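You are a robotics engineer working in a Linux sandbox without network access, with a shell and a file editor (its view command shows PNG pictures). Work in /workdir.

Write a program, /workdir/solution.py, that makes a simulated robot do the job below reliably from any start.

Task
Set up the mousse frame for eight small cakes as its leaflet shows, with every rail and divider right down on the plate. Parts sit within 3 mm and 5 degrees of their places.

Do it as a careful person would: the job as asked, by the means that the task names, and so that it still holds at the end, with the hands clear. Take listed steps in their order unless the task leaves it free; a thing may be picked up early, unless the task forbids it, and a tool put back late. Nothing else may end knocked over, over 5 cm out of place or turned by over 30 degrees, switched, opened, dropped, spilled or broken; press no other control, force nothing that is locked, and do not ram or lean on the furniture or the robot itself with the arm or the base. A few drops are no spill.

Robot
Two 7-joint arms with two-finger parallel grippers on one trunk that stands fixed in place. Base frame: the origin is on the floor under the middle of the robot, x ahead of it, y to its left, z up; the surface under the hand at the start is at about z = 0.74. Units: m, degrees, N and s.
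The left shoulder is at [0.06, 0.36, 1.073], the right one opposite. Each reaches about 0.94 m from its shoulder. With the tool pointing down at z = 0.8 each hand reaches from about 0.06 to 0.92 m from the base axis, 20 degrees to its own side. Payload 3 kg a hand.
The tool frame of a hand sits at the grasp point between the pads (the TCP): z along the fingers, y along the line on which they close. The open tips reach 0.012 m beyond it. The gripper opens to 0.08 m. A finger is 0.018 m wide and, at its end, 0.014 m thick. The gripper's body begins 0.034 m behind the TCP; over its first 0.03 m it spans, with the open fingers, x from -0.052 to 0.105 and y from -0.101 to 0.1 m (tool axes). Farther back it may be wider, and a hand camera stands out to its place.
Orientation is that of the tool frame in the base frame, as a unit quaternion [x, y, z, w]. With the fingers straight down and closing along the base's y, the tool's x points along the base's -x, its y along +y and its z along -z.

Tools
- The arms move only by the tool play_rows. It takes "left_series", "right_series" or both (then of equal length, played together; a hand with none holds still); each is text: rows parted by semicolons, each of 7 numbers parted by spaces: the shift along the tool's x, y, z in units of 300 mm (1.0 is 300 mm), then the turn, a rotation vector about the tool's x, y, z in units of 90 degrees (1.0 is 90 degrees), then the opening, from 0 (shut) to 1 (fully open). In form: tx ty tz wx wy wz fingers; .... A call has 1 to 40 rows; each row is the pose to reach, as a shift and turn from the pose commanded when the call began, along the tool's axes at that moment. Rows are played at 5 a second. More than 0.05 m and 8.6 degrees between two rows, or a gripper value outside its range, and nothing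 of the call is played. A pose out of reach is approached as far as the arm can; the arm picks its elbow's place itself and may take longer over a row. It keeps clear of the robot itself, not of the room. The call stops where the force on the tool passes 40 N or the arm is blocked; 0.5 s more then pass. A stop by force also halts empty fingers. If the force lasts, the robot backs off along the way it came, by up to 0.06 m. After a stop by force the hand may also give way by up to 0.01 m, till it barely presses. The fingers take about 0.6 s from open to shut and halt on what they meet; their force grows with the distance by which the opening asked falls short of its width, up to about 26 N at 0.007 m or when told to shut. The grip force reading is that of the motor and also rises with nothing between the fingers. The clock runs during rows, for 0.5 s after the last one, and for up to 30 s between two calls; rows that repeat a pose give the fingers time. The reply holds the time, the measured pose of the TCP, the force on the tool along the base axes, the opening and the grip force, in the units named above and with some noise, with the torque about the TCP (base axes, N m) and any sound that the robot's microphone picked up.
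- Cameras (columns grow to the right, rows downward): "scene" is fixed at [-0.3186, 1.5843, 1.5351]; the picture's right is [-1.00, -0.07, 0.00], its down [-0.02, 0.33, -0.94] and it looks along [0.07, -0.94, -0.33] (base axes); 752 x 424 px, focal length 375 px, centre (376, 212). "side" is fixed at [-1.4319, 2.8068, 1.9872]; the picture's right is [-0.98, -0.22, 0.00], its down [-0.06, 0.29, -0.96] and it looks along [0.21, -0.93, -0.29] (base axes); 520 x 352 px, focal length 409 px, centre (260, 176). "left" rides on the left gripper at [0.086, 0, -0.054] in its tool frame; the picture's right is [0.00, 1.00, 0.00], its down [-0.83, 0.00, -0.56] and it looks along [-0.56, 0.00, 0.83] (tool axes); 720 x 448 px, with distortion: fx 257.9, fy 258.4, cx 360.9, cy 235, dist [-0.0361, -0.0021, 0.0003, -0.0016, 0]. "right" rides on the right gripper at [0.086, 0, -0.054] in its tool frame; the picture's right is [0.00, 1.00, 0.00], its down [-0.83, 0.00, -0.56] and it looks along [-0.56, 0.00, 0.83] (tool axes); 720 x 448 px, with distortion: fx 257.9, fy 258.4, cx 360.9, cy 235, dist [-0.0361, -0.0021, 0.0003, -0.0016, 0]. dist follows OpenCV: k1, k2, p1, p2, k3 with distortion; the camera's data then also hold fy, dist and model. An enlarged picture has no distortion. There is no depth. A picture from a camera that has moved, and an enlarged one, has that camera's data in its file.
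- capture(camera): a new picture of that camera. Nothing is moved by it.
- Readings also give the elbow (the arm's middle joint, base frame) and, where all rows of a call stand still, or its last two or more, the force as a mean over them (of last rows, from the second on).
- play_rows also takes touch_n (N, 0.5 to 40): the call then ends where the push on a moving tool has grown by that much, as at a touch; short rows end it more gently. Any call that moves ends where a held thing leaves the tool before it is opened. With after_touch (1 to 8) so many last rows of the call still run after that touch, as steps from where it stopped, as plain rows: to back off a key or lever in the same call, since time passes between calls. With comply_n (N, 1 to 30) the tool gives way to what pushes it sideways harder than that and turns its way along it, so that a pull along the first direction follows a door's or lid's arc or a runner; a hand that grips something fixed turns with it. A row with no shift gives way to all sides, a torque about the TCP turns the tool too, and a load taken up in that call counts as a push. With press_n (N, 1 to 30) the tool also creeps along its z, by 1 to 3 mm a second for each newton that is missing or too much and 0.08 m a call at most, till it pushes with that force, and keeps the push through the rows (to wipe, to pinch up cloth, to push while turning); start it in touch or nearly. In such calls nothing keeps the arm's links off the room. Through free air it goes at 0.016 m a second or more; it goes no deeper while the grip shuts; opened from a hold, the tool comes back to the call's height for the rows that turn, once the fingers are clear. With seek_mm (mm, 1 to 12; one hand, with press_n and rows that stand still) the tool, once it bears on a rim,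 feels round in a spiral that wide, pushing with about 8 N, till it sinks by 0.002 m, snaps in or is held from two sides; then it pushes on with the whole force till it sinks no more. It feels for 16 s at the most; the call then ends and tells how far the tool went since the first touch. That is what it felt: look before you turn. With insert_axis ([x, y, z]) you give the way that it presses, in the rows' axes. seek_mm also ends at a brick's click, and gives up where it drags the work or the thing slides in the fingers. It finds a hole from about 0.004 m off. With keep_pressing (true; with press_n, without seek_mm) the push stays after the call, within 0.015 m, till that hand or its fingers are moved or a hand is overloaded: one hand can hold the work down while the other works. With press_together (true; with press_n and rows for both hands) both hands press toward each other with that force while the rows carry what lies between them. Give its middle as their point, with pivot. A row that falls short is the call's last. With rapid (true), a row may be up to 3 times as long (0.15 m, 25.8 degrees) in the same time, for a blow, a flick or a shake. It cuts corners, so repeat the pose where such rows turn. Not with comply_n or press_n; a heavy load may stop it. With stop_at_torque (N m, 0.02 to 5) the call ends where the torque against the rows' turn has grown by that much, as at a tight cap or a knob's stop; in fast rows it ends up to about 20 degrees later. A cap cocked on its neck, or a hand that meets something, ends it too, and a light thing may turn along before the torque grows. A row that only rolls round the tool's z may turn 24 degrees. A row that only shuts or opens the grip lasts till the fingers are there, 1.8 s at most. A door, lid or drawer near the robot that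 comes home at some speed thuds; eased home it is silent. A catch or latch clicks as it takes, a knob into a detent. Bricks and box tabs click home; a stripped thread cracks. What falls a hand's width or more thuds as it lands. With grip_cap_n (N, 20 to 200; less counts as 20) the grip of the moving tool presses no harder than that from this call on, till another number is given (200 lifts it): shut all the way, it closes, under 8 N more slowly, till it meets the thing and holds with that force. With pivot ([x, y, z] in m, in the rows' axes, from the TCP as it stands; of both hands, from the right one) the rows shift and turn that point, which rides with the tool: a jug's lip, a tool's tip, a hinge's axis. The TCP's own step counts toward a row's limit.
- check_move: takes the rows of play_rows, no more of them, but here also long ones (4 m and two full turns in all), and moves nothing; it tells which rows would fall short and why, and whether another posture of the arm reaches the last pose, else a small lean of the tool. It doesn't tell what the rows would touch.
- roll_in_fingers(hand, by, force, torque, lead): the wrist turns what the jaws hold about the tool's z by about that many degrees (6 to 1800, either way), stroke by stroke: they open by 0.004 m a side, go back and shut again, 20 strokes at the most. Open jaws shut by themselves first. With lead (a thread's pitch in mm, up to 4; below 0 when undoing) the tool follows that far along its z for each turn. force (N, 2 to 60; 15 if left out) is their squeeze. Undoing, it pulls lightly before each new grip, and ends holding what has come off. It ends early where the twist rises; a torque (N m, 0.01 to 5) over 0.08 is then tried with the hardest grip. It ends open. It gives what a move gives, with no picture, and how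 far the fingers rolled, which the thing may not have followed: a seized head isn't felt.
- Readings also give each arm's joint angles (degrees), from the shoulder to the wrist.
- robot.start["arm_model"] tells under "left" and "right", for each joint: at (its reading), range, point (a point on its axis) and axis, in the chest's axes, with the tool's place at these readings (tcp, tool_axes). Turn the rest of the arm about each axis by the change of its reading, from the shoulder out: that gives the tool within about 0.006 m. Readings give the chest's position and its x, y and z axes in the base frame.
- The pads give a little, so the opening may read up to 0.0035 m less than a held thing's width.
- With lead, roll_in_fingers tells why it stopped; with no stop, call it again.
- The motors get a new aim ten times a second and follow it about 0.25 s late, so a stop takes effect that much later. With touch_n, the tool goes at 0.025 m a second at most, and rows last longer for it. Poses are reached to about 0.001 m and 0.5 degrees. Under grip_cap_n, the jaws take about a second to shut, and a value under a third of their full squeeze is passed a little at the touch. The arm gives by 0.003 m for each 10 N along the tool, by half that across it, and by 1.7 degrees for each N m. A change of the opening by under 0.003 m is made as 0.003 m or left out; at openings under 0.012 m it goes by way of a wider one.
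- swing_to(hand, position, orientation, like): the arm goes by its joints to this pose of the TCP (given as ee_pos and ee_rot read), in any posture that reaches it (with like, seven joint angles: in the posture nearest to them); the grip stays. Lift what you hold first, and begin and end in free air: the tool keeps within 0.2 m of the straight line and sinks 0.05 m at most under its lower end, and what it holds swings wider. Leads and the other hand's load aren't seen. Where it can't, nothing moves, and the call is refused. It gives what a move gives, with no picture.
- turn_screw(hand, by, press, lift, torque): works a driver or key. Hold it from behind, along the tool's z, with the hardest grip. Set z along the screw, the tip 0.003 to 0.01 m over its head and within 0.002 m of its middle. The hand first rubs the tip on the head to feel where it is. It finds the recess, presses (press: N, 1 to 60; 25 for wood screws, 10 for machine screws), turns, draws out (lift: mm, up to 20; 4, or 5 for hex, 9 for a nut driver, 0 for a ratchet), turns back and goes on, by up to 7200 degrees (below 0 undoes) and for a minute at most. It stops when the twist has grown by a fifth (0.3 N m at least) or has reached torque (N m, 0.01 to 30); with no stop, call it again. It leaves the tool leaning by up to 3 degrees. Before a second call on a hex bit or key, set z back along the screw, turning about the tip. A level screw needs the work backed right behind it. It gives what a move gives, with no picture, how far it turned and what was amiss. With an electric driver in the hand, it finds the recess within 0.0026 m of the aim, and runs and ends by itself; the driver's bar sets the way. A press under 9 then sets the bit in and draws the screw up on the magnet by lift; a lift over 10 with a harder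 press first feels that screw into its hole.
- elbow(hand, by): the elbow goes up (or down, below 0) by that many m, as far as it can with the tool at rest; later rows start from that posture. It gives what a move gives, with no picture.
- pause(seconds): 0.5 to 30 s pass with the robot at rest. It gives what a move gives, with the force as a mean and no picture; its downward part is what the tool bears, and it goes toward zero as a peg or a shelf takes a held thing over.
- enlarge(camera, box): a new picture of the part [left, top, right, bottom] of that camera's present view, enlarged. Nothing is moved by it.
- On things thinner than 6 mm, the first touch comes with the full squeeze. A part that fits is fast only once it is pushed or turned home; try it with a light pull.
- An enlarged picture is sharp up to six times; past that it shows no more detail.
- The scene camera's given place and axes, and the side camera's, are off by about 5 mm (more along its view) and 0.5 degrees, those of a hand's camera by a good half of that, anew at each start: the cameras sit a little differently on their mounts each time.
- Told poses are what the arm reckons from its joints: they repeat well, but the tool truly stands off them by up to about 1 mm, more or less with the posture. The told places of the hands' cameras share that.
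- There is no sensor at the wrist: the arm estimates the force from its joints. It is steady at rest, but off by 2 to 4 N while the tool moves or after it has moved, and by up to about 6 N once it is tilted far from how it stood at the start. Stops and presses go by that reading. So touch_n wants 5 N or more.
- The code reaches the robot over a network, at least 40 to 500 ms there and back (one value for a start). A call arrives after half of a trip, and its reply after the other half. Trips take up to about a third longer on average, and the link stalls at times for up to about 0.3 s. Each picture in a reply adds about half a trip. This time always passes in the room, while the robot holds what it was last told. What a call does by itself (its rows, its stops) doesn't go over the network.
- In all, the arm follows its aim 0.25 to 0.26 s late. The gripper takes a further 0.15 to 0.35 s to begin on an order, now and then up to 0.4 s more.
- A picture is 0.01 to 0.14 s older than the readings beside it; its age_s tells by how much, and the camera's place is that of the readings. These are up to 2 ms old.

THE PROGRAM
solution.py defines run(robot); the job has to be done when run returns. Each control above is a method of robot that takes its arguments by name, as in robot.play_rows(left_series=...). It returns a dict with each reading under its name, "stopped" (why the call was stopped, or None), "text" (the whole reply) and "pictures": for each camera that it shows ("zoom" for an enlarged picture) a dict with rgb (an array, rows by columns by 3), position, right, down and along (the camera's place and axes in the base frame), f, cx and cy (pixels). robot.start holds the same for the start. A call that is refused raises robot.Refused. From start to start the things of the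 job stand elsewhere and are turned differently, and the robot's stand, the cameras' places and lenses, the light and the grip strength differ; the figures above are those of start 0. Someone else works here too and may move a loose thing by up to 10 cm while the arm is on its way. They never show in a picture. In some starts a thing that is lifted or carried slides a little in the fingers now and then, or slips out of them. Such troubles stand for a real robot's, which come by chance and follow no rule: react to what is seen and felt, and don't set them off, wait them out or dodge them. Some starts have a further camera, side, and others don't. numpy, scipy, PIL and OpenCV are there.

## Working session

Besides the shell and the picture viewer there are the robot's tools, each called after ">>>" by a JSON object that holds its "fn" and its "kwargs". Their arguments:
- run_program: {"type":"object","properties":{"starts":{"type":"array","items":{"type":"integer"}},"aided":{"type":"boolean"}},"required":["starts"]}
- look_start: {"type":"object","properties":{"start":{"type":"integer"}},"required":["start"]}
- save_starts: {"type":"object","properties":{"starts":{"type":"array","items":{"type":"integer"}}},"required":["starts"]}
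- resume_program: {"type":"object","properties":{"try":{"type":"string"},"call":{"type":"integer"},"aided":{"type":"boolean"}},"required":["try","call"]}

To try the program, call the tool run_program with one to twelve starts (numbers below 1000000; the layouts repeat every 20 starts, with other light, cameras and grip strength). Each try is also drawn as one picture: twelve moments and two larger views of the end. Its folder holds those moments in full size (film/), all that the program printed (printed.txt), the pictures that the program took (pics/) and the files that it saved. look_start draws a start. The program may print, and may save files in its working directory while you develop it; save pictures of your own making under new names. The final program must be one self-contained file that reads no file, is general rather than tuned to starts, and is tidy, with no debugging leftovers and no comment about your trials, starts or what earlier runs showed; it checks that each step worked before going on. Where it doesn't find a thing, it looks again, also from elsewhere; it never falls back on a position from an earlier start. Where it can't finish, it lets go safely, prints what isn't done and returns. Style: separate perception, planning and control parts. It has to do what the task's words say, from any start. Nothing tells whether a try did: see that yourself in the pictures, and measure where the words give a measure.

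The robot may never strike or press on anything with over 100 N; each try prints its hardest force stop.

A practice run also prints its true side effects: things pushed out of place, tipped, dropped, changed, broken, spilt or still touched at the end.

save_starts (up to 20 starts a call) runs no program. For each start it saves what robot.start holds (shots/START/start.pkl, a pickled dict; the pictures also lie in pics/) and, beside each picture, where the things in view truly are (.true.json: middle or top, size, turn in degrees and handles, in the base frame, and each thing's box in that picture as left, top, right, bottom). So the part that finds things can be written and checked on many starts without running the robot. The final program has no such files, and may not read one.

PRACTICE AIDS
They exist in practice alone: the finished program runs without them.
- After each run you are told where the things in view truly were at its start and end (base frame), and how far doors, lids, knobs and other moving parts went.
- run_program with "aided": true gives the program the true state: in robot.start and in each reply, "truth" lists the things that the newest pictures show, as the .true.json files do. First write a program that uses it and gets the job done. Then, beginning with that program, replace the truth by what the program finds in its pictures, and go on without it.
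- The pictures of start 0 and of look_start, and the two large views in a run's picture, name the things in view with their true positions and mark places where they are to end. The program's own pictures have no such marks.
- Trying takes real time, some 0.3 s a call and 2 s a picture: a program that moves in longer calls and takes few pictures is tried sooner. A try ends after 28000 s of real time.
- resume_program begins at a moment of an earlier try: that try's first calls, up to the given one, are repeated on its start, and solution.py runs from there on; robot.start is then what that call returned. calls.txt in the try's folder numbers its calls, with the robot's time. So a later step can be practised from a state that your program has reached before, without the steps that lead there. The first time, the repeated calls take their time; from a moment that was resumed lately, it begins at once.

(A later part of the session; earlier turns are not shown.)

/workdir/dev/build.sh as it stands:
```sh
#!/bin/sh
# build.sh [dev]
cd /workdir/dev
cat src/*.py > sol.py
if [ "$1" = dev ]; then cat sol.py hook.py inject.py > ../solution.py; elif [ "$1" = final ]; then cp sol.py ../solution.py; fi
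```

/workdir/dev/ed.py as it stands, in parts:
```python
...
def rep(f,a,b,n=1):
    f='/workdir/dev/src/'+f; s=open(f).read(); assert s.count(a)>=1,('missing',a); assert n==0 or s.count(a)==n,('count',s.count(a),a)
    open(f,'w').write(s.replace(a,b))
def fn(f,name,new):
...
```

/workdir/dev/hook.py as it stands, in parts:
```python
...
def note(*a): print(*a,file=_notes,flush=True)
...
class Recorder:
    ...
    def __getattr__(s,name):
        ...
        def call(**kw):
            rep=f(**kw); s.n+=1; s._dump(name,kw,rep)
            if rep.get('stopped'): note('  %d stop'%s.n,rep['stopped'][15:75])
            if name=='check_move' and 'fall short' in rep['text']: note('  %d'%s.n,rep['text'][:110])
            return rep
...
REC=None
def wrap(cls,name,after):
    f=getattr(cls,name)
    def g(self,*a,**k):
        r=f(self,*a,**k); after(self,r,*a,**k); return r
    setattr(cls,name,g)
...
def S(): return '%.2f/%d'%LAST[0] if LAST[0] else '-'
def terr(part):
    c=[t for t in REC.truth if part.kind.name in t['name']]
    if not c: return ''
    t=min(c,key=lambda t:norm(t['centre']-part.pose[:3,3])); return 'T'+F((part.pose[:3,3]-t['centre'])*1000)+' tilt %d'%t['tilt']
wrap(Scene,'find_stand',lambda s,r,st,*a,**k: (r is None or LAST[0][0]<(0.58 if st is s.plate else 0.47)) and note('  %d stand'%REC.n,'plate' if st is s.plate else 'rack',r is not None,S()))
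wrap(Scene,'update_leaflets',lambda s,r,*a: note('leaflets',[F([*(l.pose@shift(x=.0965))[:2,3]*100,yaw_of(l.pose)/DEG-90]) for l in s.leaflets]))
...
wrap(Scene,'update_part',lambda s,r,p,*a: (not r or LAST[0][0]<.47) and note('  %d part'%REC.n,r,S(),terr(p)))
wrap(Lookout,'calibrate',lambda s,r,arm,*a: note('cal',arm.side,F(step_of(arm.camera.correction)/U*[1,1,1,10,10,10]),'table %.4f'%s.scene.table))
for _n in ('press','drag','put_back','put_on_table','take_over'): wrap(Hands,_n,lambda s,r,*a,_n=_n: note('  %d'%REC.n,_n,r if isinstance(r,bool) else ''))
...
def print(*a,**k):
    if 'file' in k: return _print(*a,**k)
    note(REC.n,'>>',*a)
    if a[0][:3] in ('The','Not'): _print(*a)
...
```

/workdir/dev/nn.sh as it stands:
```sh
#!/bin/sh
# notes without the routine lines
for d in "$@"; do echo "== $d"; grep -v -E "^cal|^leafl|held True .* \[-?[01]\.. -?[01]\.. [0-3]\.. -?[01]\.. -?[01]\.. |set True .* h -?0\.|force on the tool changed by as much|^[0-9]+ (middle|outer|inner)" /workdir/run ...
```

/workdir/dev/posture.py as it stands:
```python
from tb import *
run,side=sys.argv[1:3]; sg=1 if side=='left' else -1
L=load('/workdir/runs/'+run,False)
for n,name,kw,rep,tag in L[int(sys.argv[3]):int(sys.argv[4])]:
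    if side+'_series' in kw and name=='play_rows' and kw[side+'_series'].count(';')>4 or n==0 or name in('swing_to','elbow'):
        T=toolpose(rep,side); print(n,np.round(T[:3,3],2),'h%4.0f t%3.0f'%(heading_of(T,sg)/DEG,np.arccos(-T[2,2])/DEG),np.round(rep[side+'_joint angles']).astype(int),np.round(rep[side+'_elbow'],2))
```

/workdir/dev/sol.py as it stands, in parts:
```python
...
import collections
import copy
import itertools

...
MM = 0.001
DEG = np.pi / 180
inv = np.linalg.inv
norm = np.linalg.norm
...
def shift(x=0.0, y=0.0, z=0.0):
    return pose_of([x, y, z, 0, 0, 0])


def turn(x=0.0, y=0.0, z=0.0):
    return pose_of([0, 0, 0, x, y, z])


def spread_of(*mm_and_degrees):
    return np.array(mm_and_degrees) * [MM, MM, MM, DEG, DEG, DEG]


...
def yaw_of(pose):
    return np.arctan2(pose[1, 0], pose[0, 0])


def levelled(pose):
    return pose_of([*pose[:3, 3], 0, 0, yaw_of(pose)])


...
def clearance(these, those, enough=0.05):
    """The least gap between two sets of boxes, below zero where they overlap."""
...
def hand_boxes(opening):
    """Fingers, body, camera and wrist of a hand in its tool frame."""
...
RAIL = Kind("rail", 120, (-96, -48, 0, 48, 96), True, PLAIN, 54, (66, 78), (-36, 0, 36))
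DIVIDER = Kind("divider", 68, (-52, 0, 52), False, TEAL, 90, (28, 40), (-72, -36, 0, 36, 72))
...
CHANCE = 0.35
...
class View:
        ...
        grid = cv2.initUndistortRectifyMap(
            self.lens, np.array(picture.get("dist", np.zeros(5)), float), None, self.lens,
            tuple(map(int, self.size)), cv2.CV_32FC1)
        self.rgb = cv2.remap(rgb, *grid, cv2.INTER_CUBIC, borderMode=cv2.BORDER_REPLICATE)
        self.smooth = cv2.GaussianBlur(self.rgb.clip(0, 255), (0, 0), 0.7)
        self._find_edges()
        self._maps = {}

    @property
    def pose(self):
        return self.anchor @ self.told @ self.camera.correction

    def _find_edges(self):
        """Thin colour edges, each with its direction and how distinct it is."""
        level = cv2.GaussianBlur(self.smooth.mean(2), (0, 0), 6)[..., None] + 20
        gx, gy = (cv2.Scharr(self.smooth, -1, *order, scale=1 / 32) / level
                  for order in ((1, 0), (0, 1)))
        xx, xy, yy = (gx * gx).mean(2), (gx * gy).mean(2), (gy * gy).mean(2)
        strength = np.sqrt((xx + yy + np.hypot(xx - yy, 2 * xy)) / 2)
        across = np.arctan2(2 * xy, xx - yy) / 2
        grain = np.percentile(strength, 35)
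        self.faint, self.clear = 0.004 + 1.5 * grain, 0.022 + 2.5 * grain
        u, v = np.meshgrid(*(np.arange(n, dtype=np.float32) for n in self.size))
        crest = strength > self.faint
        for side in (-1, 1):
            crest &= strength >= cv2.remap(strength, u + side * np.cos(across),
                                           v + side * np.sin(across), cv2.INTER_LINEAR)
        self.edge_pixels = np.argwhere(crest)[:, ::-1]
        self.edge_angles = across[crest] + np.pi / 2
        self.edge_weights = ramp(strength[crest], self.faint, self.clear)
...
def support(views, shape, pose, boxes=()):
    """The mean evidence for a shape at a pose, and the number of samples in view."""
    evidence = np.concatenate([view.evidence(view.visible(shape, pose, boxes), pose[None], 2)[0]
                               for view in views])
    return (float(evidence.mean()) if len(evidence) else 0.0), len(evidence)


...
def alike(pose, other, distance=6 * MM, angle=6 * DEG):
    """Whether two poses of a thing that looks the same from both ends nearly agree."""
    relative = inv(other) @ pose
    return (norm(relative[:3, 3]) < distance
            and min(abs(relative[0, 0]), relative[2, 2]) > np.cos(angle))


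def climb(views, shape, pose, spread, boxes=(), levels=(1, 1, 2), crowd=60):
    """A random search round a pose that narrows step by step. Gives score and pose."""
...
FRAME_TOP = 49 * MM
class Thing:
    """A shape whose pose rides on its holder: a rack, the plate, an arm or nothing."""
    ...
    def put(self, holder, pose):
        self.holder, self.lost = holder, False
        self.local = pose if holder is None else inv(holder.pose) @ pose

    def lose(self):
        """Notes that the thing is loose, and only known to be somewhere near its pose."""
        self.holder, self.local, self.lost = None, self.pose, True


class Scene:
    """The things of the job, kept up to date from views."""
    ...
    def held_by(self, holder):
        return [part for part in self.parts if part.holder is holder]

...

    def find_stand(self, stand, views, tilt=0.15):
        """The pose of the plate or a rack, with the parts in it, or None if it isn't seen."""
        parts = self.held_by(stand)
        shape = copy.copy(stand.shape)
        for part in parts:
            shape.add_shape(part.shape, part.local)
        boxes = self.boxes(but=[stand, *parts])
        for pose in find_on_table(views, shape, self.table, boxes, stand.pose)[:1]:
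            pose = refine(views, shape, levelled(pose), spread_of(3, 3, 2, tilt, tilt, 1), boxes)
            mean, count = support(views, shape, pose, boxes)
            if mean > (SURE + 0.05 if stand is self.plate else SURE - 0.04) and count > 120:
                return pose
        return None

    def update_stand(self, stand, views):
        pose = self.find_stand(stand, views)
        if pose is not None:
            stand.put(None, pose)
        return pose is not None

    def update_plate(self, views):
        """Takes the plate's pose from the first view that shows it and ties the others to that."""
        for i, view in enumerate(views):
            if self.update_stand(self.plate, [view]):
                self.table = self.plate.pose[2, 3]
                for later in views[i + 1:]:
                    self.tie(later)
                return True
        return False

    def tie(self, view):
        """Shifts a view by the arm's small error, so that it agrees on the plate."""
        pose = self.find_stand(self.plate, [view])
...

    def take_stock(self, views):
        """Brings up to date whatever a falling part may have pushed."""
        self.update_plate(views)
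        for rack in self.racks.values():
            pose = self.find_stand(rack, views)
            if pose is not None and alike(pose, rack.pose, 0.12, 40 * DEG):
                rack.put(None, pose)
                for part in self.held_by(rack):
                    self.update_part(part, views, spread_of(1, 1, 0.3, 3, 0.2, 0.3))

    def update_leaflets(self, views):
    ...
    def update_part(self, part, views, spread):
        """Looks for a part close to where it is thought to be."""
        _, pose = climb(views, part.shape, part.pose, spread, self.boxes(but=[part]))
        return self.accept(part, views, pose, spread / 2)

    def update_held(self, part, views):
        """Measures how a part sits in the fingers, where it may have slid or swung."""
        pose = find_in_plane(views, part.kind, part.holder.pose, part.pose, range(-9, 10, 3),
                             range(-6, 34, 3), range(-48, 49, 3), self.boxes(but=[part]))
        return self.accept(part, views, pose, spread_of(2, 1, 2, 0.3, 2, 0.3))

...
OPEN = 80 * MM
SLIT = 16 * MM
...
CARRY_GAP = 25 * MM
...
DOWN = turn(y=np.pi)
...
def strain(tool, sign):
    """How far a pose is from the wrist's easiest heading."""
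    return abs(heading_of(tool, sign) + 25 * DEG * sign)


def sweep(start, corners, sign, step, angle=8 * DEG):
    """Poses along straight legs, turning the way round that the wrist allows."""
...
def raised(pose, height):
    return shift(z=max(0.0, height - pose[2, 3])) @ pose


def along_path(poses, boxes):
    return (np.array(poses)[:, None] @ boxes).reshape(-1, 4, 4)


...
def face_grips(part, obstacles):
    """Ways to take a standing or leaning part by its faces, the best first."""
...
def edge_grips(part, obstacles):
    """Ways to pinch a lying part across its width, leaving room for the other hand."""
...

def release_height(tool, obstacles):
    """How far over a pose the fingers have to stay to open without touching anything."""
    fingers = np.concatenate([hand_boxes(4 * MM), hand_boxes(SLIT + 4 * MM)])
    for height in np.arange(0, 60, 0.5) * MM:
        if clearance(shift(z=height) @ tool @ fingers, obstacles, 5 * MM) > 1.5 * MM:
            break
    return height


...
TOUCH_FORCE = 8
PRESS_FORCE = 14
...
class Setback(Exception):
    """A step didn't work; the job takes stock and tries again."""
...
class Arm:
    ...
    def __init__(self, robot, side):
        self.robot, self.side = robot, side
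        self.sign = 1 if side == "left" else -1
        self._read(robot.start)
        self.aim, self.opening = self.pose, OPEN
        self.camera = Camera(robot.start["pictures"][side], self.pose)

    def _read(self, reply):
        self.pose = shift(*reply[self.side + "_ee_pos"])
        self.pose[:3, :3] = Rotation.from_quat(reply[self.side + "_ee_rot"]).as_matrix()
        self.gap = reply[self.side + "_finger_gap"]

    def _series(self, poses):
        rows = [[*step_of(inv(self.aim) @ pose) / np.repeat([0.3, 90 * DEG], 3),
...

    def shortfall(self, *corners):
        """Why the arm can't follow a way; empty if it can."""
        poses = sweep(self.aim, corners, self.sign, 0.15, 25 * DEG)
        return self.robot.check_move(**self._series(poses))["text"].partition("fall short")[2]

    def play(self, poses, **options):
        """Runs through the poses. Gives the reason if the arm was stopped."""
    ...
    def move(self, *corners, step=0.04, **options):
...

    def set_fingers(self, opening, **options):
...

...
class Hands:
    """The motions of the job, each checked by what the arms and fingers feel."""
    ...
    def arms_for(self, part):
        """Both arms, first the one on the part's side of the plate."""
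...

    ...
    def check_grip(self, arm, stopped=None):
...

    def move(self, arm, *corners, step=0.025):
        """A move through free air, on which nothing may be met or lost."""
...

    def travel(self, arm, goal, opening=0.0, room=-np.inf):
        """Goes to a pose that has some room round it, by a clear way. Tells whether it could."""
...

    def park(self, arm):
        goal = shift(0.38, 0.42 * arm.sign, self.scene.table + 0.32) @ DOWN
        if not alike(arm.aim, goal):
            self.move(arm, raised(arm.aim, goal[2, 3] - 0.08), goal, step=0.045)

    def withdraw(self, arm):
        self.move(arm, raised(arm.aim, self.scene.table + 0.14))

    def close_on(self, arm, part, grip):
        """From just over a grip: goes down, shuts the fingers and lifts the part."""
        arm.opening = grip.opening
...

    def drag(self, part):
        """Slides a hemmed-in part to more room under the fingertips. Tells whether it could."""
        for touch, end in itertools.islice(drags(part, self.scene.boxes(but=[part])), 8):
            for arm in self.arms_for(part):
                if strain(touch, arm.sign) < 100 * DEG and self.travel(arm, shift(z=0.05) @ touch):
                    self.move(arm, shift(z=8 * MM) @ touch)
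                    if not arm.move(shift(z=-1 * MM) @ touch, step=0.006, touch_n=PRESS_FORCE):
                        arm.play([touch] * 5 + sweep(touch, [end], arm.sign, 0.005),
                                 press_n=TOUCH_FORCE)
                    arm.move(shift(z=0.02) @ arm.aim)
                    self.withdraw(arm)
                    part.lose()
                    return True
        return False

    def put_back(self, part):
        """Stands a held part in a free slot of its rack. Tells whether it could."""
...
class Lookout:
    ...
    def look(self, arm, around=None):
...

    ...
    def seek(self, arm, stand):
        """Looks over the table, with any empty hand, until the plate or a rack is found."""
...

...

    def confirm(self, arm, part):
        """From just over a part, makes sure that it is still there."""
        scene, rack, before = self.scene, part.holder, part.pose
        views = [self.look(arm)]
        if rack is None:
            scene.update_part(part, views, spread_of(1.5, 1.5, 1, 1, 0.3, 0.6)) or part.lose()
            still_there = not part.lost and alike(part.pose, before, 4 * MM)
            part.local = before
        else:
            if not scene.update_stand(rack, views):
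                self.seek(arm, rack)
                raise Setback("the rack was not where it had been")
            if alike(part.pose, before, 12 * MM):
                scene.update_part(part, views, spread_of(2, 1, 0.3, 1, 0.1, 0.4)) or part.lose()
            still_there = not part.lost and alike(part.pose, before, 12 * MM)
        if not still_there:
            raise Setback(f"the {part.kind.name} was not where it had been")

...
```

```bash
cd /workdir/dev; python - <<'E'
from ed import *
rep('6_control.py','''        self.aim, self.opening = self.pose, OPEN
''','''        self.aim, self.opening, self.easy_joints = self.pose, OPEN, self.joints
''')
rep('6_control.py','''        self.gap = reply[self.side + "_finger_gap"]
''','''        self.gap = reply[self.side + "_finger_gap"]
        self.joints = list(reply[self.side + "_joint angles"])
''')
rep('6_control.py','''    def shortfall(self''','''    @property
    def twist(self):
        """How far the upper arm is rolled, which takes the joints towards their ends."""
        return abs(self.joints[2]) * DEG

    def untwist(self):
        """Swings the joints back to an easy posture, with the hand staying where it is."""
        with contextlib.suppress(self.robot.Refused):
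            self._read(self.robot.swing_to(
                hand=self.side, position=self.aim[:3, 3].tolist(), like=self.easy_joints,
                orientation=Rotation.from_matrix(self.aim[:3, :3]).as_quat().tolist()))
            self.aim = self.pose

    def shortfall(self''')
rep('1_geometry.py','import copy\n','import contextlib\nimport copy\n')
fn('6_control.py','park','''
    def park(self, arm):
        goal = shift(0.45, 0.4 * arm.sign, self.scene.table + 0.32) @ DOWN
        stopped = None
        if not alike(arm.aim, goal):
            stopped = arm.move(raised(arm.aim, goal[2, 3] - 0.08), goal, step=0.045)
        if arm.twist > 15 * DEG and arm.pose[2, 3] > goal[2, 3] - 0.1:
            arm.untwist()
        self.check_grip(arm, stopped)
''')
rep('6_control.py','''            return False
        corners = plan_route''','''            return False
        if arm.twist > 40 * DEG:
            self.park(arm)
        corners = plan_route''')
fn('6_control.py','drag','''
    def drag(self, part):
        """Slides a hemmed-in part to more room under the fingertips. Tells whether it could."""
        for touch, way in itertools.islice(drags(part, self.scene), 16):
            for arm in self.arms_for(part):
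                if strain(touch, arm.sign) < 100 * DEG and self.travel(arm, shift(z=0.05) @ touch):
                    self.move(arm, shift(z=8 * MM) @ touch)
                    arm.move(touch, step=0.006, touch_n=PRESS_FORCE)
                    shares = np.linspace(-0.3, 1, 20).clip(0, 1)
                    arm.play([shift(*way * share) @ arm.aim for share in shares],
                             press_n=TOUCH_FORCE)
                    part.lose()
                    self.withdraw(arm)
                    return True
        return False
''')
fn('5_planning.py','drags','''
def drags(part, scene):
    """Ways to slide a part to where it can be gripped: the fingertips' pose, and the shift."""
    obstacles, fingers = scene.boxes(but=[part]), hand_boxes(0)
    lifted = shift(z=2.5 * MM) @ part.boxes
    needed = min(0.0, clearance(lifted, obstacles)) - 0.5 * MM
    ridge = 20 * MM * np.sign(part.pose[2, 2]) * (abs(part.pose[2, 2]) > 0.7)
    touches = [levelled(part.pose @ shift(share * part.kind.half, 0, ridge)) @ turn(z=angle * DEG)
               @ DOWN for share in (0, -0.3, 0.3, -0.6, 0.6) for angle in (90, -90, 0, 180)]
    touches = [shift(z=rise_to_clear(tool @ fingers, part.boxes, 0)) @ tool for tool in touches]
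    for distance, angle in itertools.product((0.03, 0.055, 0.08), (90, -90, 45, -45, 135, -135, 0, 180)):
        way = turn(z=yaw_of(part.pose) + angle * DEG)[:3, 0] * distance
        path = np.array([shift(*way * share) for share in np.linspace(0, 1, 9)])
        if clearance(along_path(path, lifted), obstacles) < needed:
            continue
        moved = Thing(part.shape, path[-1] @ part.pose, kind=part.kind)
        flat = shift(z=scene.table + 2 * MM - moved.pose[2, 3]) @ levelled(moved.pose) @ turn(x=np.pi / 2)
        if clearance(flat @ part.shape.boxes, obstacles[1:]) > 0:
            moved.put(None, flat)
        if any(itertools.chain(edge_grips(moved, obstacles), face_grips(moved, obstacles))):
            yield from ((touch, way) for touch in touches
                        if clearance(along_path(path @ touch, fingers), obstacles) > 1.5 * MM)
''')
fn('5_planning.py','release_height','''
def rise_to_clear(boxes, obstacles, margin):
    """How far some boxes have to rise to keep a margin from the obstacles."""
    for height in np.arange(0, 60, 0.5) * MM:
        if clearance(shift(z=height) @ boxes, obstacles, 5 * MM) > margin:
            break
    return height


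def release_height(tool, obstacles):
    """How far over a pose the fingers have to stay to open without touching anything."""
    fingers = np.concatenate([hand_boxes(4 * MM), hand_boxes(SLIT + 4 * MM)])
    return rise_to_clear(tool @ fingers, obstacles, 1.5 * MM)
''')
fn('7_lookout.py','confirm','''
    def confirm(self, arm, part):
        """From just over a part, makes sure that it is still there."""
        scene, rack, before = self.scene, part.holder, part.pose
        views = [self.look(arm)]
        if rack is None:
            if not scene.is_there(part, views):
                part.lose()
                raise Setback(f"the {part.kind.name} was not where it had been")
            return
        if not scene.update_stand(rack, views):
            self.seek(arm, rack)
        if not alike(part.pose, before, 12 * MM):
            raise Setback("the rack was not where it had been")
        scene.update_part(part, views, spread_of(2, 1, 0.3, 1, 0.1, 0.4))
''')
rep('7_lookout.py','''            self.seek(arm, rack)
        if not alike(part.pose, before, 12 * MM):
            raise Setback("the rack was not where it had been")
        scene.update_part(part, views, spread_of(2, 1, 0.3, 1, 0.1, 0.4))
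''','''            self.seek(arm, rack)
        elif alike(part.pose, before, 12 * MM):
            scene.update_part(part, views, spread_of(2, 1, 0.3, 1, 0.1, 0.4))
            return
        raise Setback("the rack was not where it had been")
''')
rep('4_scene.py','''    def update_held(''','''    def is_there(self, part, views):
        boxes = self.boxes(but=[part])
        _, pose = climb(views, part.shape, part.pose, spread_of(1.5, 1.5, 1, 1, 0.3, 0.6), boxes)
        mean, count = support(views, part.shape, pose, boxes)
        return count < 40 or mean > CHANCE and alike(pose, part.pose, 5 * MM)

    def update_held(''')
rep('4_scene.py','def find_stand(self, stand, views, tilt=0.15):','def find_stand(self, stand, views, tilt=0.15, least=120):')
rep('4_scene.py','and count > 120:','and count > least:')
fn('4_scene.py','take_stock','''
    def take_stock(self, views):
        """Brings up to date whatever a falling part may have pushed."""
        for stand in (self.plate, *self.racks.values()):
            pose = self.find_stand(stand, views, least=400)
            if pose is not None and alike(pose, stand.pose, 0.12, 40 * DEG):
                stand.put(None, pose)
                for part in self.held_by(stand) if stand is not self.plate else ():
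                    self.update_part(part, views, spread_of(1, 1, 0.3, 3, 0.2, 0.3))
''')
s=open('hook.py').read()
s=s.replace("wrap(Lookout,","wrap(Scene,'is_there',lambda s,r,p,*a: (not r or LAST[0][0]<.45) and note('  %d there'%REC.n,r,S(),terr(p)))\nwrap(Arm,'untwist',lambda s,r: s.twist>15*DEG and note('  %d untwist'%REC.n,s.joints))\nwrap(Lookout,",1)
s=s.replace("(r is None or LAST[0][0]<(0.58 if st is s.plate else 0.47))","LAST[0][1]>k.get('least',0) and (r is None or LAST[0][0]<(0.56 if st is s.plate else 0.44))")
open('hook.py','w').write(s)
E
cat > inject_drop.py <<'E'


# ---- induced drops, development only
_rng=None; _dropped=collections.Counter()
_carry=Hands.carry
def carry(s,part,place):
    global _rng
    if _rng is None: _rng=np.random.default_rng(int(abs(REC.start['left_ee_pos'][0]*1e4+REC.start['pictures']['left']['rgb'].mean()*1000)))
    arm=part.holder
    if _dropped[part]<1 and norm(place[:2,3]-s.scene.plate.pose[:2,3])<0.11:
        _dropped[part]+=1
        lift=shift(z=s.scene.table+FRAME_TOP+CARRY_GAP+20*MM-place[2,3])
        tool=min([lift@place@turn(z=h)@inv(part.local) for h in (0,np.pi)],key=lambda t:strain(t,arm.sign))
        if not arm.shortfall(tool):
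            other=s.other(arm)
            if norm(other.pose[:2,3]-tool[:2,3])<0.25: s.park(other)
            poses=sweep(arm.aim,[tool],arm.sign,0.03); k=int(_rng.uniform(0.15,1.0)*len(poses))
            if k: s.check_grip(arm,arm.play(poses[:k]))
            arm.opening=0.012
            rest=(poses[k:]+[poses[-1]]*3)[:3]
            arm.play(rest); arm.set_fingers(0.014); arm.move(shift(z=0.03)@arm.aim); arm.set_fingers(0)
            note('  %d INDUCED DROP %d/%d'%(REC.n,k,len(poses)))
            s.check_grip(arm)
    return _carry(s,part,place)
Hands.carry=carry
E
./build.sh dev; python - <<'E'
from sol import *
import time
s=Scene(); s.plate.put(None,shift(.461,-.038,.74)@turn(z=-41*DEG))
s.racks[RAIL].put(None,shift(.531,.242,.74)@turn(z=20*DEG)); s.racks[DIVIDER].put(None,shift(.477,-.301,.74)@turn(z=9*DEG))
p=s.parts[0]
for sg in (1,-1):
    p.put(None,shift(.5568,.174,.7508)@turn(z=20*DEG)@turn(x=sg*117*DEG)); print(sg,clearance(p.boxes,s.boxes(but=[p])))
    t=time.time(); D=list(itertools.islice(drags(p,s),16)); print(time.time()-t,[(np.round(a[:3,3],3),np.round(b,3)) for a,b in D[:2]],len(D))
E
```

```text
1 -6.182304316761783e-05
0.10899114608764648 [(array([0.557, 0.174, 0.77 ]), array([ 0.01 , -0.028, -0.   ])), (array([0.557, 0.174, 0.77 ]), array([ 0.01 , -0.028, -0.   ]))] 16
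-1 -6.182304316761783e-05
0.11295342445373535 [(array([0.557, 0.174, 0.77 ]), array([ 0.01 , -0.028, -0.   ])), (array([0.557, 0.174, 0.77 ]), array([ 0.01 , -0.028, -0.   ]))] 16
```

>>> {"fn": "run_program", "kwargs": {"starts": [0,13,19,16,17,18], "aided": true}}

```text
start 0: the program ran to its end; ended at 302 s after 214 calls; force stops 0; side effects: none; picture: runs/012_start0/film.png
truly, at the start (base frame, m): mousse frame plate middle [0.575, 0.051, 0.754], turned -155.0 degrees; long silver rail middle [0.535, 0.354, 0.766], turned -9.0 degrees; long silver rail middle [0.529, 0.319, 0.766], turned -9.0 degrees; long silver rail middle [0.524, 0.283, 0.766], turned -9.0 degrees; teal divider middle [0.638, -0.156, 0.766], turned 16.0 degrees; teal divider middle [0.648, -0.191, 0.766], turned 16.0 degrees; teal divider middle [0.658, -0.225, 0.766], turned 16.0 degrees; teal divider middle [0.668, -0.26, 0.766], turned 16.0 degrees; teal divider middle [0.678, -0.294, 0.766], turned 16.0 degrees; short drying rack middle [0.658, -0.225, 0.749], turned -74.0 degrees; blue bridge bar middle [0.575, -0.48, 0.744], turned -90.0 degrees; strainer disc middle [0.46, -0.5, 0.752], turned -90.0 degrees; long drying rack middle [0.529, 0.319, 0.749], turned -99.0 degrees; frame leaflet middle [0.86, 0.136, 0.873], turned -85.0 degrees; red knob middle [0.64, -0.5, 0.754], turned 90.0 degrees
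truly, at the end (base frame, m): mousse frame plate middle [0.575, 0.051, 0.754], turned -155.0 degrees; long silver rail middle [0.553, 0.097, 0.769], turned 25.0 degrees; long silver rail middle [0.598, 0.003, 0.769], turned 25.0 degrees; long silver rail middle [0.576, 0.051, 0.769], turned 25.0 degrees; teal divider middle [0.576, 0.051, 0.769], turned -65.0 degrees; teal divider middle [0.619, 0.071, 0.769], turned -65.0 degrees; teal divider middle [0.533, 0.03, 0.769], turned -65.0 degrees; teal divider middle [0.663, 0.092, 0.769], turned -65.0 degrees; teal divider middle [0.489, 0.009, 0.769], turned -64.0 degrees; long drying rack middle [0.529, 0.319, 0.749], turned -99.0 degrees; strainer disc middle [0.46, -0.5, 0.752], turned -90.0 degrees; blue bridge bar middle [0.575, -0.48, 0.744], turned -90.0 degrees; red knob middle [0.64, -0.5, 0.754], turned 90.0 degrees; glaze depositor middle [0.505, -0.69, 0.842], turned -90.0 degrees; short drying rack middle [0.658, -0.225, 0.749], turned -74.0 degrees
The frame is set up.

start 13: the program ran to its end; ended at 500 s after 289 calls; force stops 0; side effects: none; picture: runs/012_start13/film.png
truly, at the start (base frame, m): mousse frame plate middle [0.461, -0.038, 0.754], turned -41.0 degrees; long silver rail middle [0.519, 0.275, 0.766], turned 20.0 degrees; long silver rail middle [0.532, 0.241, 0.766], turned 20.0 degrees; long silver rail middle [0.544, 0.207, 0.766], turned 20.0 degrees; teal divider middle [0.466, -0.23, 0.766], turned 9.0 degrees; teal divider middle [0.471, -0.265, 0.766], turned 9.0 degrees; teal divider middle [0.477, -0.301, 0.766], turned 9.0 degrees; teal divider middle [0.483, -0.336, 0.766], turned 9.0 degrees; teal divider middle [0.488, -0.372, 0.766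], turned 9.0 degrees; long drying rack middle [0.532, 0.241, 0.749], turned -70.0 degrees; frame leaflet middle [0.776, 0.064, 0.873], turned -90.0 degrees; short drying rack middle [0.477, -0.301, 0.749], turned -81.0 degrees; red knob middle [0.59, -0.6, 0.754], turned 90.0 degrees; blue bridge bar middle [0.525, -0.58, 0.744], turned -90.0 degrees; strainer disc middle [0.41, -0.6, 0.752], turned -90.0 degrees
truly, at the end (base frame, m): mousse frame plate middle [0.461, -0.038, 0.754], turned -41.0 degrees; long silver rail middle [0.495, 0.001, 0.769], turned -41.0 degrees; long silver rail middle [0.426, -0.077, 0.769], turned -41.0 degrees; long silver rail middle [0.461, -0.038, 0.769], turned -41.0 degrees; teal divider middle [0.461, -0.038, 0.769], turned 48.0 degrees; teal divider middle [0.425, -0.006, 0.769], turned 49.0 degrees; teal divider middle [0.497, -0.07, 0.769], turned 48.0 degrees; teal divider middle [0.389, 0.026, 0.769], turned 49.0 degrees; teal divider middle [0.533, -0.102, 0.769], turned 49.0 degrees; short drying rack middle [0.479, -0.31, 0.749], turned -86.0 degrees; long drying rack middle [0.532, 0.241, 0.749], turned -70.0 degrees; blue bridge bar middle [0.525, -0.58, 0.744], turned -90.0 degrees; strainer disc middle [0.41, -0.6, 0.752], turned -90.0 degrees; red knob middle [0.59, -0.6, 0.754], turned 90.0 degrees
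The frame is set up.

start 19: the program ran to its end; ended at 376 s after 256 calls; force stops 0; side effects: none; picture: runs/012_start19/film.png
truly, at the start (base frame, m): mousse frame plate middle [0.595, 0.009, 0.754], turned 24.0 degrees; long silver rail middle [0.503, 0.274, 0.766], turned 26.0 degrees; long silver rail middle [0.519, 0.241, 0.766], turned 26.0 degrees; long silver rail middle [0.535, 0.209, 0.766], turned 26.0 degrees; teal divider middle [0.776, -0.095, 0.766], turned 10.0 degrees; teal divider middle [0.783, -0.13, 0.766], turned 10.0 degrees; teal divider middle [0.789, -0.166, 0.766], turned 10.0 degrees; teal divider middle [0.796, -0.201, 0.766], turned 10.0 degrees; teal divider middle [0.802, -0.236, 0.766], turned 10.0 degrees; long drying rack middle [0.519, 0.241, 0.749], turned -64.0 degrees; frame leaflet middle [0.885, 0.23, 0.873], turned -38.0 degrees
truly, at the end (base frame, m): mousse frame plate middle [0.595, 0.009, 0.754], turned 24.0 degrees; long silver rail middle [0.575, 0.057, 0.769], turned 24.0 degrees; long silver rail middle [0.616, -0.038, 0.769], turned 24.0 degrees; long silver rail middle [0.596, 0.01, 0.769], turned 24.0 degrees; teal divider middle [0.596, 0.01, 0.769], turned -66.0 degrees; teal divider middle [0.552, -0.01, 0.769], turned 113.0 degrees; teal divider middle [0.64, 0.029, 0.769], turned 114.0 degrees; teal divider middle [0.507, -0.029, 0.769], turned 114.0 degrees; teal divider middle [0.684, 0.048, 0.769], turned 114.0 degrees; long drying rack middle [0.519, 0.242, 0.749], turned -64.0 degrees
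The frame is set up.

start 16: the program ran to its end; ended at 295 s after 215 calls; force stops 0; side effects: none; picture: runs/012_start16/film.png
truly, at the start (base frame, m): mousse frame plate middle [0.433, 0.012, 0.754], turned 39.0 degrees; long silver rail middle [0.506, 0.313, 0.766], turned -18.0 degrees; long silver rail middle [0.494, 0.279, 0.766], turned -18.0 degrees; long silver rail middle [0.483, 0.244, 0.766], turned -18.0 degrees; teal divider middle [0.415, -0.214, 0.766], turned -33.0 degrees; teal divider middle [0.395, -0.244, 0.766], turned -33.0 degrees; teal divider middle [0.376, -0.274, 0.766], turned -33.0 degrees; teal divider middle [0.356, -0.304, 0.766], turned -33.0 degrees; teal divider middle [0.336, -0.334, 0.766], turned -33.0 degrees; short drying rack middle [0.376, -0.274, 0.749], turned -123.0 degrees; frame leaflet middle [0.764, 0.119, 0.873], turned -99.0 degrees; blue bridge bar middle [0.475, -0.53, 0.744], turned -90.0 degrees; red knob middle [0.54, -0.55, 0.754], turned 90.0 degrees; long drying rack middle [0.494, 0.279, 0.749], turned -108.0 degrees; strainer disc middle [0.36, -0.55, 0.752], turned -90.0 degrees
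truly, at the end (base frame, m): mousse frame plate middle [0.433, 0.012, 0.754], turned 39.0 degrees; long silver rail middle [0.4, 0.053, 0.769], turned 39.0 degrees; long silver rail middle [0.466, -0.028, 0.769], turned 39.0 degrees; long silver rail middle [0.433, 0.012, 0.769], turned 39.0 degrees; teal divider middle [0.433, 0.013, 0.769], turned -51.0 degrees; teal divider middle [0.47, 0.042, 0.769], turned -51.0 degrees; teal divider middle [0.396, -0.018, 0.769], turned -51.0 degrees; teal divider middle [0.507, 0.073, 0.769], turned -51.0 degrees; teal divider middle [0.358, -0.047, 0.769], turned -51.0 degrees; long drying rack middle [0.495, 0.279, 0.749], turned -108.0 degrees; blue bridge bar middle [0.475, -0.53, 0.744], turned -90.0 degrees; short drying rack middle [0.375, -0.275, 0.749], turned -123.0 degrees; red knob middle [0.54, -0.55, 0.754], turned 90.0 degrees; strainer disc middle [0.36, -0.55, 0.752], turned -90.0 degrees; glaze depositor middle [0.405, -0.74, 0.842], turned -90.0 degrees
The frame is set up.

start 17: the program ran to its end; ended at 310 s after 228 calls; force stops 0; side effects: none; picture: runs/012_start17/film.png
truly, at the start (base frame, m): mousse frame plate middle [0.558, 0.021, 0.754], turned -180.0 degrees; long silver rail middle [0.6, 0.244, 0.766], turned -30.0 degrees; long silver rail middle [0.582, 0.213, 0.766], turned -30.0 degrees; long silver rail middle [0.564, 0.182, 0.766], turned -30.0 degrees; teal divider middle [0.48, -0.175, 0.766], turned -24.0 degrees; teal divider middle [0.465, -0.208, 0.766], turned -24.0 degrees; teal divider middle [0.45, -0.241, 0.766], turned -24.0 degrees; teal divider middle [0.435, -0.274, 0.766], turned -24.0 degrees; teal divider middle [0.42, -0.306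, 0.766], turned -24.0 degrees; short drying rack middle [0.45, -0.241, 0.749], turned -114.0 degrees; long drying rack middle [0.582, 0.213, 0.749], turned -120.0 degrees; blue bridge bar middle [0.575, -0.53, 0.744], turned -90.0 degrees; strainer disc middle [0.46, -0.55, 0.752], turned -90.0 degrees; frame leaflet middle [0.877, 0.106, 0.873], turned -80.0 degrees; red knob middle [0.64, -0.55, 0.754], turned 90.0 degrees
truly, at the end (base frame, m): mousse frame plate middle [0.558, 0.021, 0.754], turned -180.0 degrees; long silver rail middle [0.557, 0.072, 0.769], turned 0.0 degrees; long silver rail middle [0.558, -0.031, 0.769], turned 0.0 degrees; long silver rail middle [0.558, 0.021, 0.769], turned 0.0 degrees; teal divider middle [0.558, 0.021, 0.769], turned 90.0 degrees; teal divider middle [0.605, 0.021, 0.769], turned 90.0 degrees; teal divider middle [0.51, 0.02, 0.769], turned 90.0 degrees; teal divider middle [0.654, 0.021, 0.769], turned 90.0 degrees; teal divider middle [0.461, 0.02, 0.769], turned 90.0 degrees; strainer disc middle [0.46, -0.55, 0.752], turned -90.0 degrees; short drying rack middle [0.45, -0.24, 0.749], turned -115.0 degrees; blue bridge bar middle [0.575, -0.53, 0.744], turned -90.0 degrees; red knob middle [0.64, -0.55, 0.754], turned 90.0 degrees; long drying rack middle [0.582, 0.213, 0.749], turned -120.0 degrees; glaze depositor middle [0.505, -0.74, 0.842], turned -90.0 degrees
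The frame is set up.

start 18: the program ran to its end; ended at 296 s after 210 calls; force stops 0; side effects: none; picture: runs/012_start18/film.png
truly, at the start (base frame, m): mousse frame plate middle [0.546, 0.022, 0.754], turned 126.0 degrees; long silver rail middle [0.628, 0.33, 0.766], turned -18.0 degrees; long silver rail middle [0.617, 0.295, 0.766], turned -18.0 degrees; long silver rail middle [0.606, 0.261, 0.766], turned -18.0 degrees; teal divider middle [0.479, -0.196, 0.766], turned 16.0 degrees; teal divider middle [0.489, -0.231, 0.766], turned 16.0 degrees; teal divider middle [0.499, -0.265, 0.766], turned 16.0 degrees; teal divider middle [0.508, -0.3, 0.766], turned 16.0 degrees; teal divider middle [0.518, -0.334, 0.766], turned 16.0 degrees; short drying rack middle [0.499, -0.265, 0.749], turned -74.0 degrees; strainer disc middle [0.51, -0.55, 0.752], turned -90.0 degrees; blue bridge bar middle [0.625, -0.53, 0.744], turned -90.0 degrees; red knob middle [0.69, -0.55, 0.754], turned 90.0 degrees; long drying rack middle [0.617, 0.295, 0.749], turned -108.0 degrees; frame leaflet middle [0.862, -0.028, 0.873], turned -76.0 degrees
truly, at the end (base frame, m): mousse frame plate middle [0.546, 0.022, 0.754], turned 127.0 degrees; long silver rail middle [0.588, 0.053, 0.769], turned -54.0 degrees; long silver rail middle [0.504, -0.009, 0.769], turned -54.0 degrees; long silver rail middle [0.546, 0.022, 0.769], turned -54.0 degrees; teal divider middle [0.546, 0.022, 0.769], turned 37.0 degrees; teal divider middle [0.517, 0.061, 0.769], turned 37.0 degrees; teal divider middle [0.575, -0.017, 0.769], turned 36.0 degrees; teal divider middle [0.489, 0.099, 0.769], turned 37.0 degrees; teal divider middle [0.603, -0.055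, 0.769], turned 36.0 degrees; short drying rack middle [0.499, -0.266, 0.749], turned -74.0 degrees; strainer disc middle [0.51, -0.55, 0.752], turned -90.0 degrees; long drying rack middle [0.617, 0.295, 0.749], turned -108.0 degrees; blue bridge bar middle [0.625, -0.53, 0.744], turned -90.0 degrees; red knob middle [0.69, -0.55, 0.754], turned 90.0 degrees; glaze depositor middle [0.555, -0.74, 0.842], turned -90.0 degrees
The frame is set up.
```

```bash
cd /workdir; N=28 dev/nn.sh 012_start13 012_start19;  N=10 dev/nn.sh 012_start{0,16,17,18}
```

```text
== 012_start13
  13 right hand would fall short: row 5, 6 (row 5: the arm would meet the other arm; short by 0.03 m and 19.0 degre
  108 right hand would fall short: row 3, 4 (row 3: the arm would meet the other arm; short by 0.078 m and 16.0 degr
  151 stop 8 (right hand): the held thing left the tool; the commanded 
151 >> inner divider: the divider slipped out of the fingers
  160 loose True 0.67/427 [508.7 -187.7 759.4] yaw 14 tilt 40 T[0.7 0.3 0.4] tilt 40
  160 pick_up False
  166 drag True
  178 loose True 0.70/491 [517.6 -193.0 752.7] yaw -176 tilt 57 T[0.6 1.0 -0.3] tilt 57
  178 pick_up False
  179 left hand would fall short: row 4, 5, 6 (row 4: the arm would meet the other arm; short by 0.025 m and 2.0 deg
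  186 drag True
  187 right hand would fall short: row 3, 4, 5 (row 3: the arm would meet the other arm; short by 0.086 m and 20.0 d
  189 untwist [17.5, -28.8, -21.9, 147.2, -11.9, 60.4, 4.2]
  198 loose True 0.73/515 [584.6 -191.9 742.5] yaw -175 tilt 90 T[0.6 0.1 0.5] tilt 90
  202 grip right pinch [-58.0 11.5 0.0 0.0 127.3 127.3] open 50 head 5
  207 untwist [17.5, -28.7, -22.0, 147.3, -11.9, 60.2, 4.2]
  213 held True 0.73/186 [58.9 0.1 15.3 90.1 -3.7 3.2] T[0.4 1.1 0.5] tilt 45
  221 take_over 
  243 right hand would fall short: row 3, 4, 5 (row 3: the arm would meet the other arm; short by 0.096 m and 11.0 d
  245 untwist [17.3, -28.9, -21.8, 147.4, -12.0, 60.3, 4.0]
  286 inspect []
286 >> The frame is set up.
  288 untwist [17.4, -28.7, -22.0, 147.1, -11.7, 60.5, 3.5]
cpu 89
== 012_start19
  13 right hand would fall short: row 4, 5, 6 (row 4: the arm would meet the other arm; short by 0.02 m and 12.0 de
  95 let_down False
  99 held True 0.58/235 [0.2 0.5 3.4 -0.5 -2.3 0.2] T[-0.6 0.7 0.3] tilt 2
  117 stop 14 (right hand): the held thing left the tool; the commanded
117 >> middle divider: the divider slipped out of the fingers
  128 loose True 0.65/525 [650.2 -23.0 791.3] yaw 110 tilt 90 T[0.2 0.0 0.3] tilt 90
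  132 grip right pinch [-58.0 -5.0 0.0 90.0 -0.0 -0.0] open 50 head 110
  143 held True 0.70/179 [-60.3 -1.1 5.5 90.6 0.6 0.5] T[2.0 0.7 -0.2] tilt 45
  151 take_over 
  157 held True 0.68/170 [2.4 0.4 2.7 -0.2 -0.0 0.1] T[1.0 0.3 0.3] tilt 0
  253 inspect []
253 >> The frame is set up.
cpu 59
== 012_start0
  107 right hand would fall short: row 4, 5, 6 (row 4: the arm would meet the other arm; short by 0.045 m and 16.0 d
  143 set True 0.84/196 [0.1 -0.2 0.8 -0.1 -0.2 0.1] h 1.1 T[-0.6 0.3 0.9] tilt 0
  181 set True 0.81/189 [0.2 -0.5 1.0 0.0 -0.2 0.2] h 1.3 T[-0.9 0.3 0.7] tilt 0
  201 left hand would fall short: row 7, 8, 9 (row 7: the arm would meet the other arm; short by 0.028 m and 13.0 de
  213 inspect []
213 >> The frame is set up.
cpu 43
== 012_start16
  13 right hand would fall short: row 4, 5, 6 (row 4: the arm would meet the other arm; short by 0.017 m and 11.0 d
  109 right hand would fall short: row 3, 4 (row 3: the arm would meet the other arm; short by 0.076 m and 6.0 degre
  190 untwist [122.1, 39.8, -132.7, 145.8, 30.8, 66.7, -31.2]
  212 inspect []
212 >> The frame is set up.
cpu 42
== 012_start17
  13 right hand would fall short: row 3, 4, 5, 6 (row 3: the arm would meet the other arm; short by 0.027 m and 16.
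  108 right hand would fall short: row 4, 5, 6, 7 (row 4: the arm would meet the other arm; short by 0.007 m and 4.0
  170 stop 7 (right hand): the held thing left the tool; the commanded 
170 >> outer divider: the divider slipped out of the fingers
  179 loose True 0.78/479 [488.9 -195.2 779.1] yaw -174 tilt 0 T[0.9 -0.2 1.1] tilt 0
  183 grip right faces [0.0 -0.0 2.0 0.0 0.2 180.0] open 16 head 6
  226 inspect []
226 >> The frame is set up.
cpu 55
== 012_start18
  13 right hand would fall short: row 3, 4, 5, 6 (row 3: the arm would meet the other arm; short by 0.029 m and 17.
  108 right hand would fall short: row 3, 4 (row 3: the arm would meet the other arm; short by 0.083 m and 8.0 degre
  207 inspect []
207 >> The frame is set up.
cpu 41
```

View /workdir/runs/012_start13/film.png

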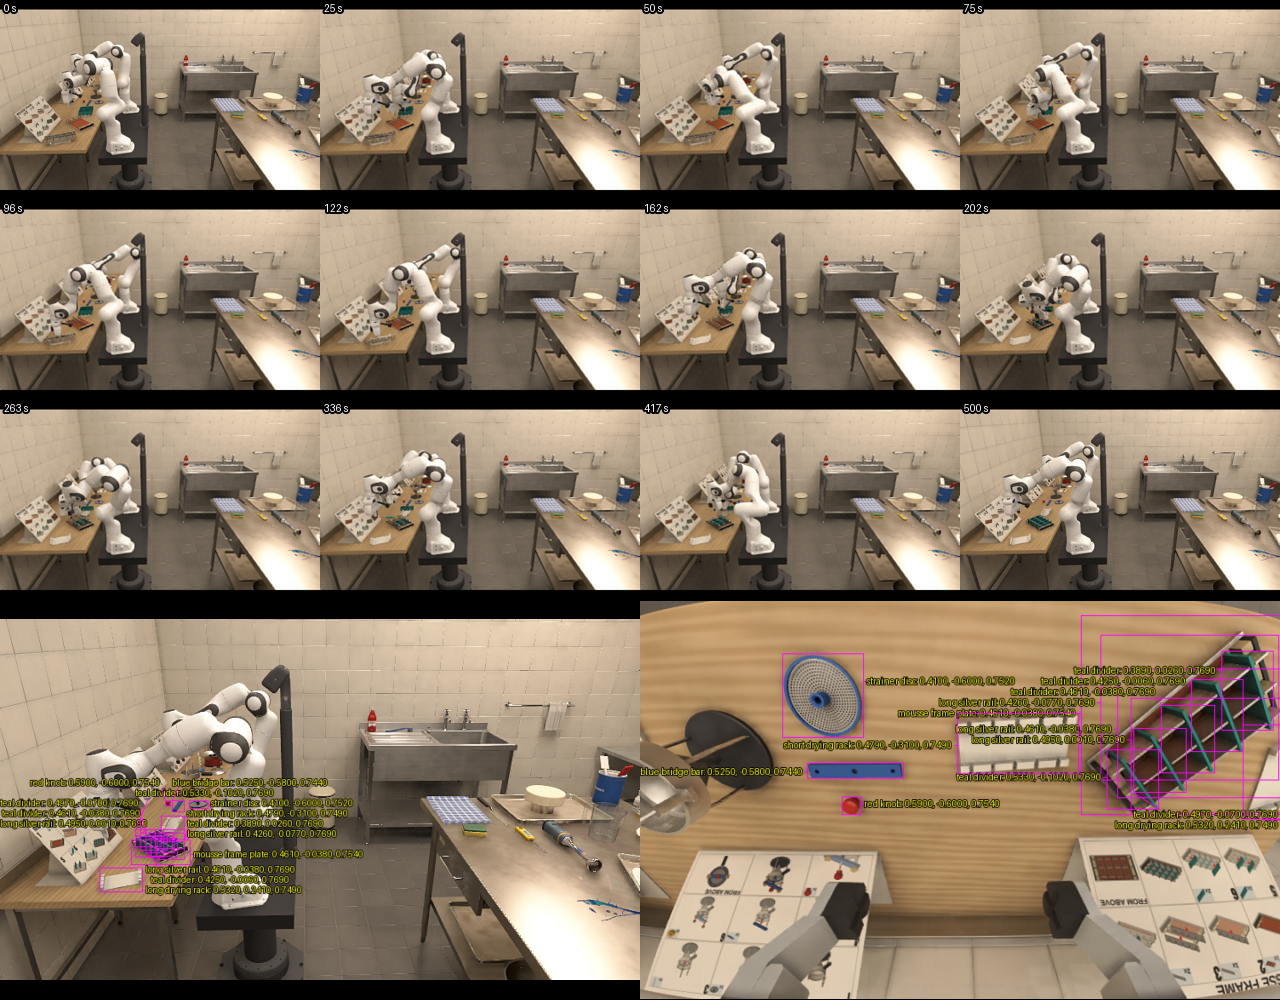

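```bash
cd /workdir/dev; python posture.py 012_start16 right 100 216 2>/dev/null; grep -n -A3 swing ../runs/012_start16/calls.txt | cut -c1-200 | head -30
```

```text
101 [ 0.42 -0.22  0.83] h -27 t  2 [ -6   6  26 159 -16  15  62] [ 0.17 -0.34  1.38]
111 [ 0.41 -0.21  0.83] h -33 t  0 [ -8   4  28 159  -7  17  61] [ 0.16 -0.33  1.38]
113 [0.43 0.01 0.83] h -51 t  1 [ 17  22  26 131 -21  30 111] [ 0.23 -0.27  1.34]
126 [ 0.39 -0.24  0.82] h -33 t  0 [  2   4  16 164  -6  13  56] [ 0.16 -0.33  1.38]
134 [0.47 0.04 0.84] h -51 t  0 [ 24  27  20 121 -17  34 107] [ 0.24 -0.25  1.32]
145 [ 0.37 -0.28  0.82] h -33 tnan [  0   1  15 169   0  11  49] [ 0.14 -0.34  1.39]
153 [ 0.4  -0.02  0.84] h -51 t  0 [ 13  17  30 141 -19  26 110] [ 0.21 -0.28  1.35]
164 [ 0.35 -0.3   0.82] h -33 t  0 [  3  -2   8 173   2   9  43] [ 0.13 -0.34  1.39]
172 [0.51 0.07 0.84] h -51 t  0 [ 24  34  21 110 -18  39 107] [ 0.27 -0.24  1.29]
183 [ 0.33 -0.33  0.82] h -34 t  0 [117  39 -86 170  82  39 -14] [ 0.04 -0.14  1.32]
190 [ 0.45 -0.4   1.06] h   0 t  0 [ 122   40 -133  146   31   67  -31] [ 0.03 -0.19  1.35]
192 [ 0.36 -0.05  0.84] h -51 t  0 [132  52 -78 144  74  54  49] [-0.06 -0.11  1.25]
202 [ 0.45 -0.4   1.06] h   0 t  0 [ 129   36 -139  146   25   65  -27] [ 0.02 -0.22  1.37]
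203 [ 0.45 -0.4   1.06] h  -0 t  0 [ -2 -27  -3 147  -2  59  -4] [-0.01 -0.36  1.39]
205 [ 0.42 -0.01  0.9 ] h  60 t  6 [ 26   7  18 141  -1  27 -16] [ 0.15 -0.29  1.38]
208 [0.41 0.03 0.9 ] h -36 t  6 [ 41  11   8 133 -12  36  94] [ 0.16 -0.26  1.37]
211 [0.47 0.02 0.9 ] h  12 t 18 [ 26  23  16 112   3  61  28] [ 0.23 -0.25  1.33]
214 [ 0.45 -0.4   1.06] h   0 t  0 [  2 -27  -7 147  -4  59  -3] [-0.01 -0.37  1.39]
26:26 32.6 s swing_to
27-27 35.4 s play_rows
28-28 35.5 s capture
29-29 35.8 s check_move
--
111:111 145.8 s swing_to
112-112 145.9 s check_move
113-113 148.6 s play_rows
114-114 148.7 s check_move
--
203:203 271.8 s swing_to
204-204 271.9 s check_move
205-205 275.9 s play_rows
206-206 276.0 s capture
```

```bash
cd /workdir/dev; python - <<'E'
s=open('hook.py').read()
s=s.replace("            rep=f(**kw); s.n+=1;","            try: rep=f(**kw)\n            except s.Refused as e: note('  %d REFUSED'%s.n,name,str(e)[:200]); raise\n            s.n+=1;")
s=s.replace("if name=='check_move' and 'fall short' in rep['text']:","if name=='check_move' and 'fall short' in rep['text'] and 'other arm' not in rep['text']:")
s=s.replace("s.twist>15*DEG and note","s.twist>30*DEG and note")
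open('hook.py','w').write(s)
E
cp inject_drop.py inject.py; ./build.sh dev
```

```text
(no output)
```

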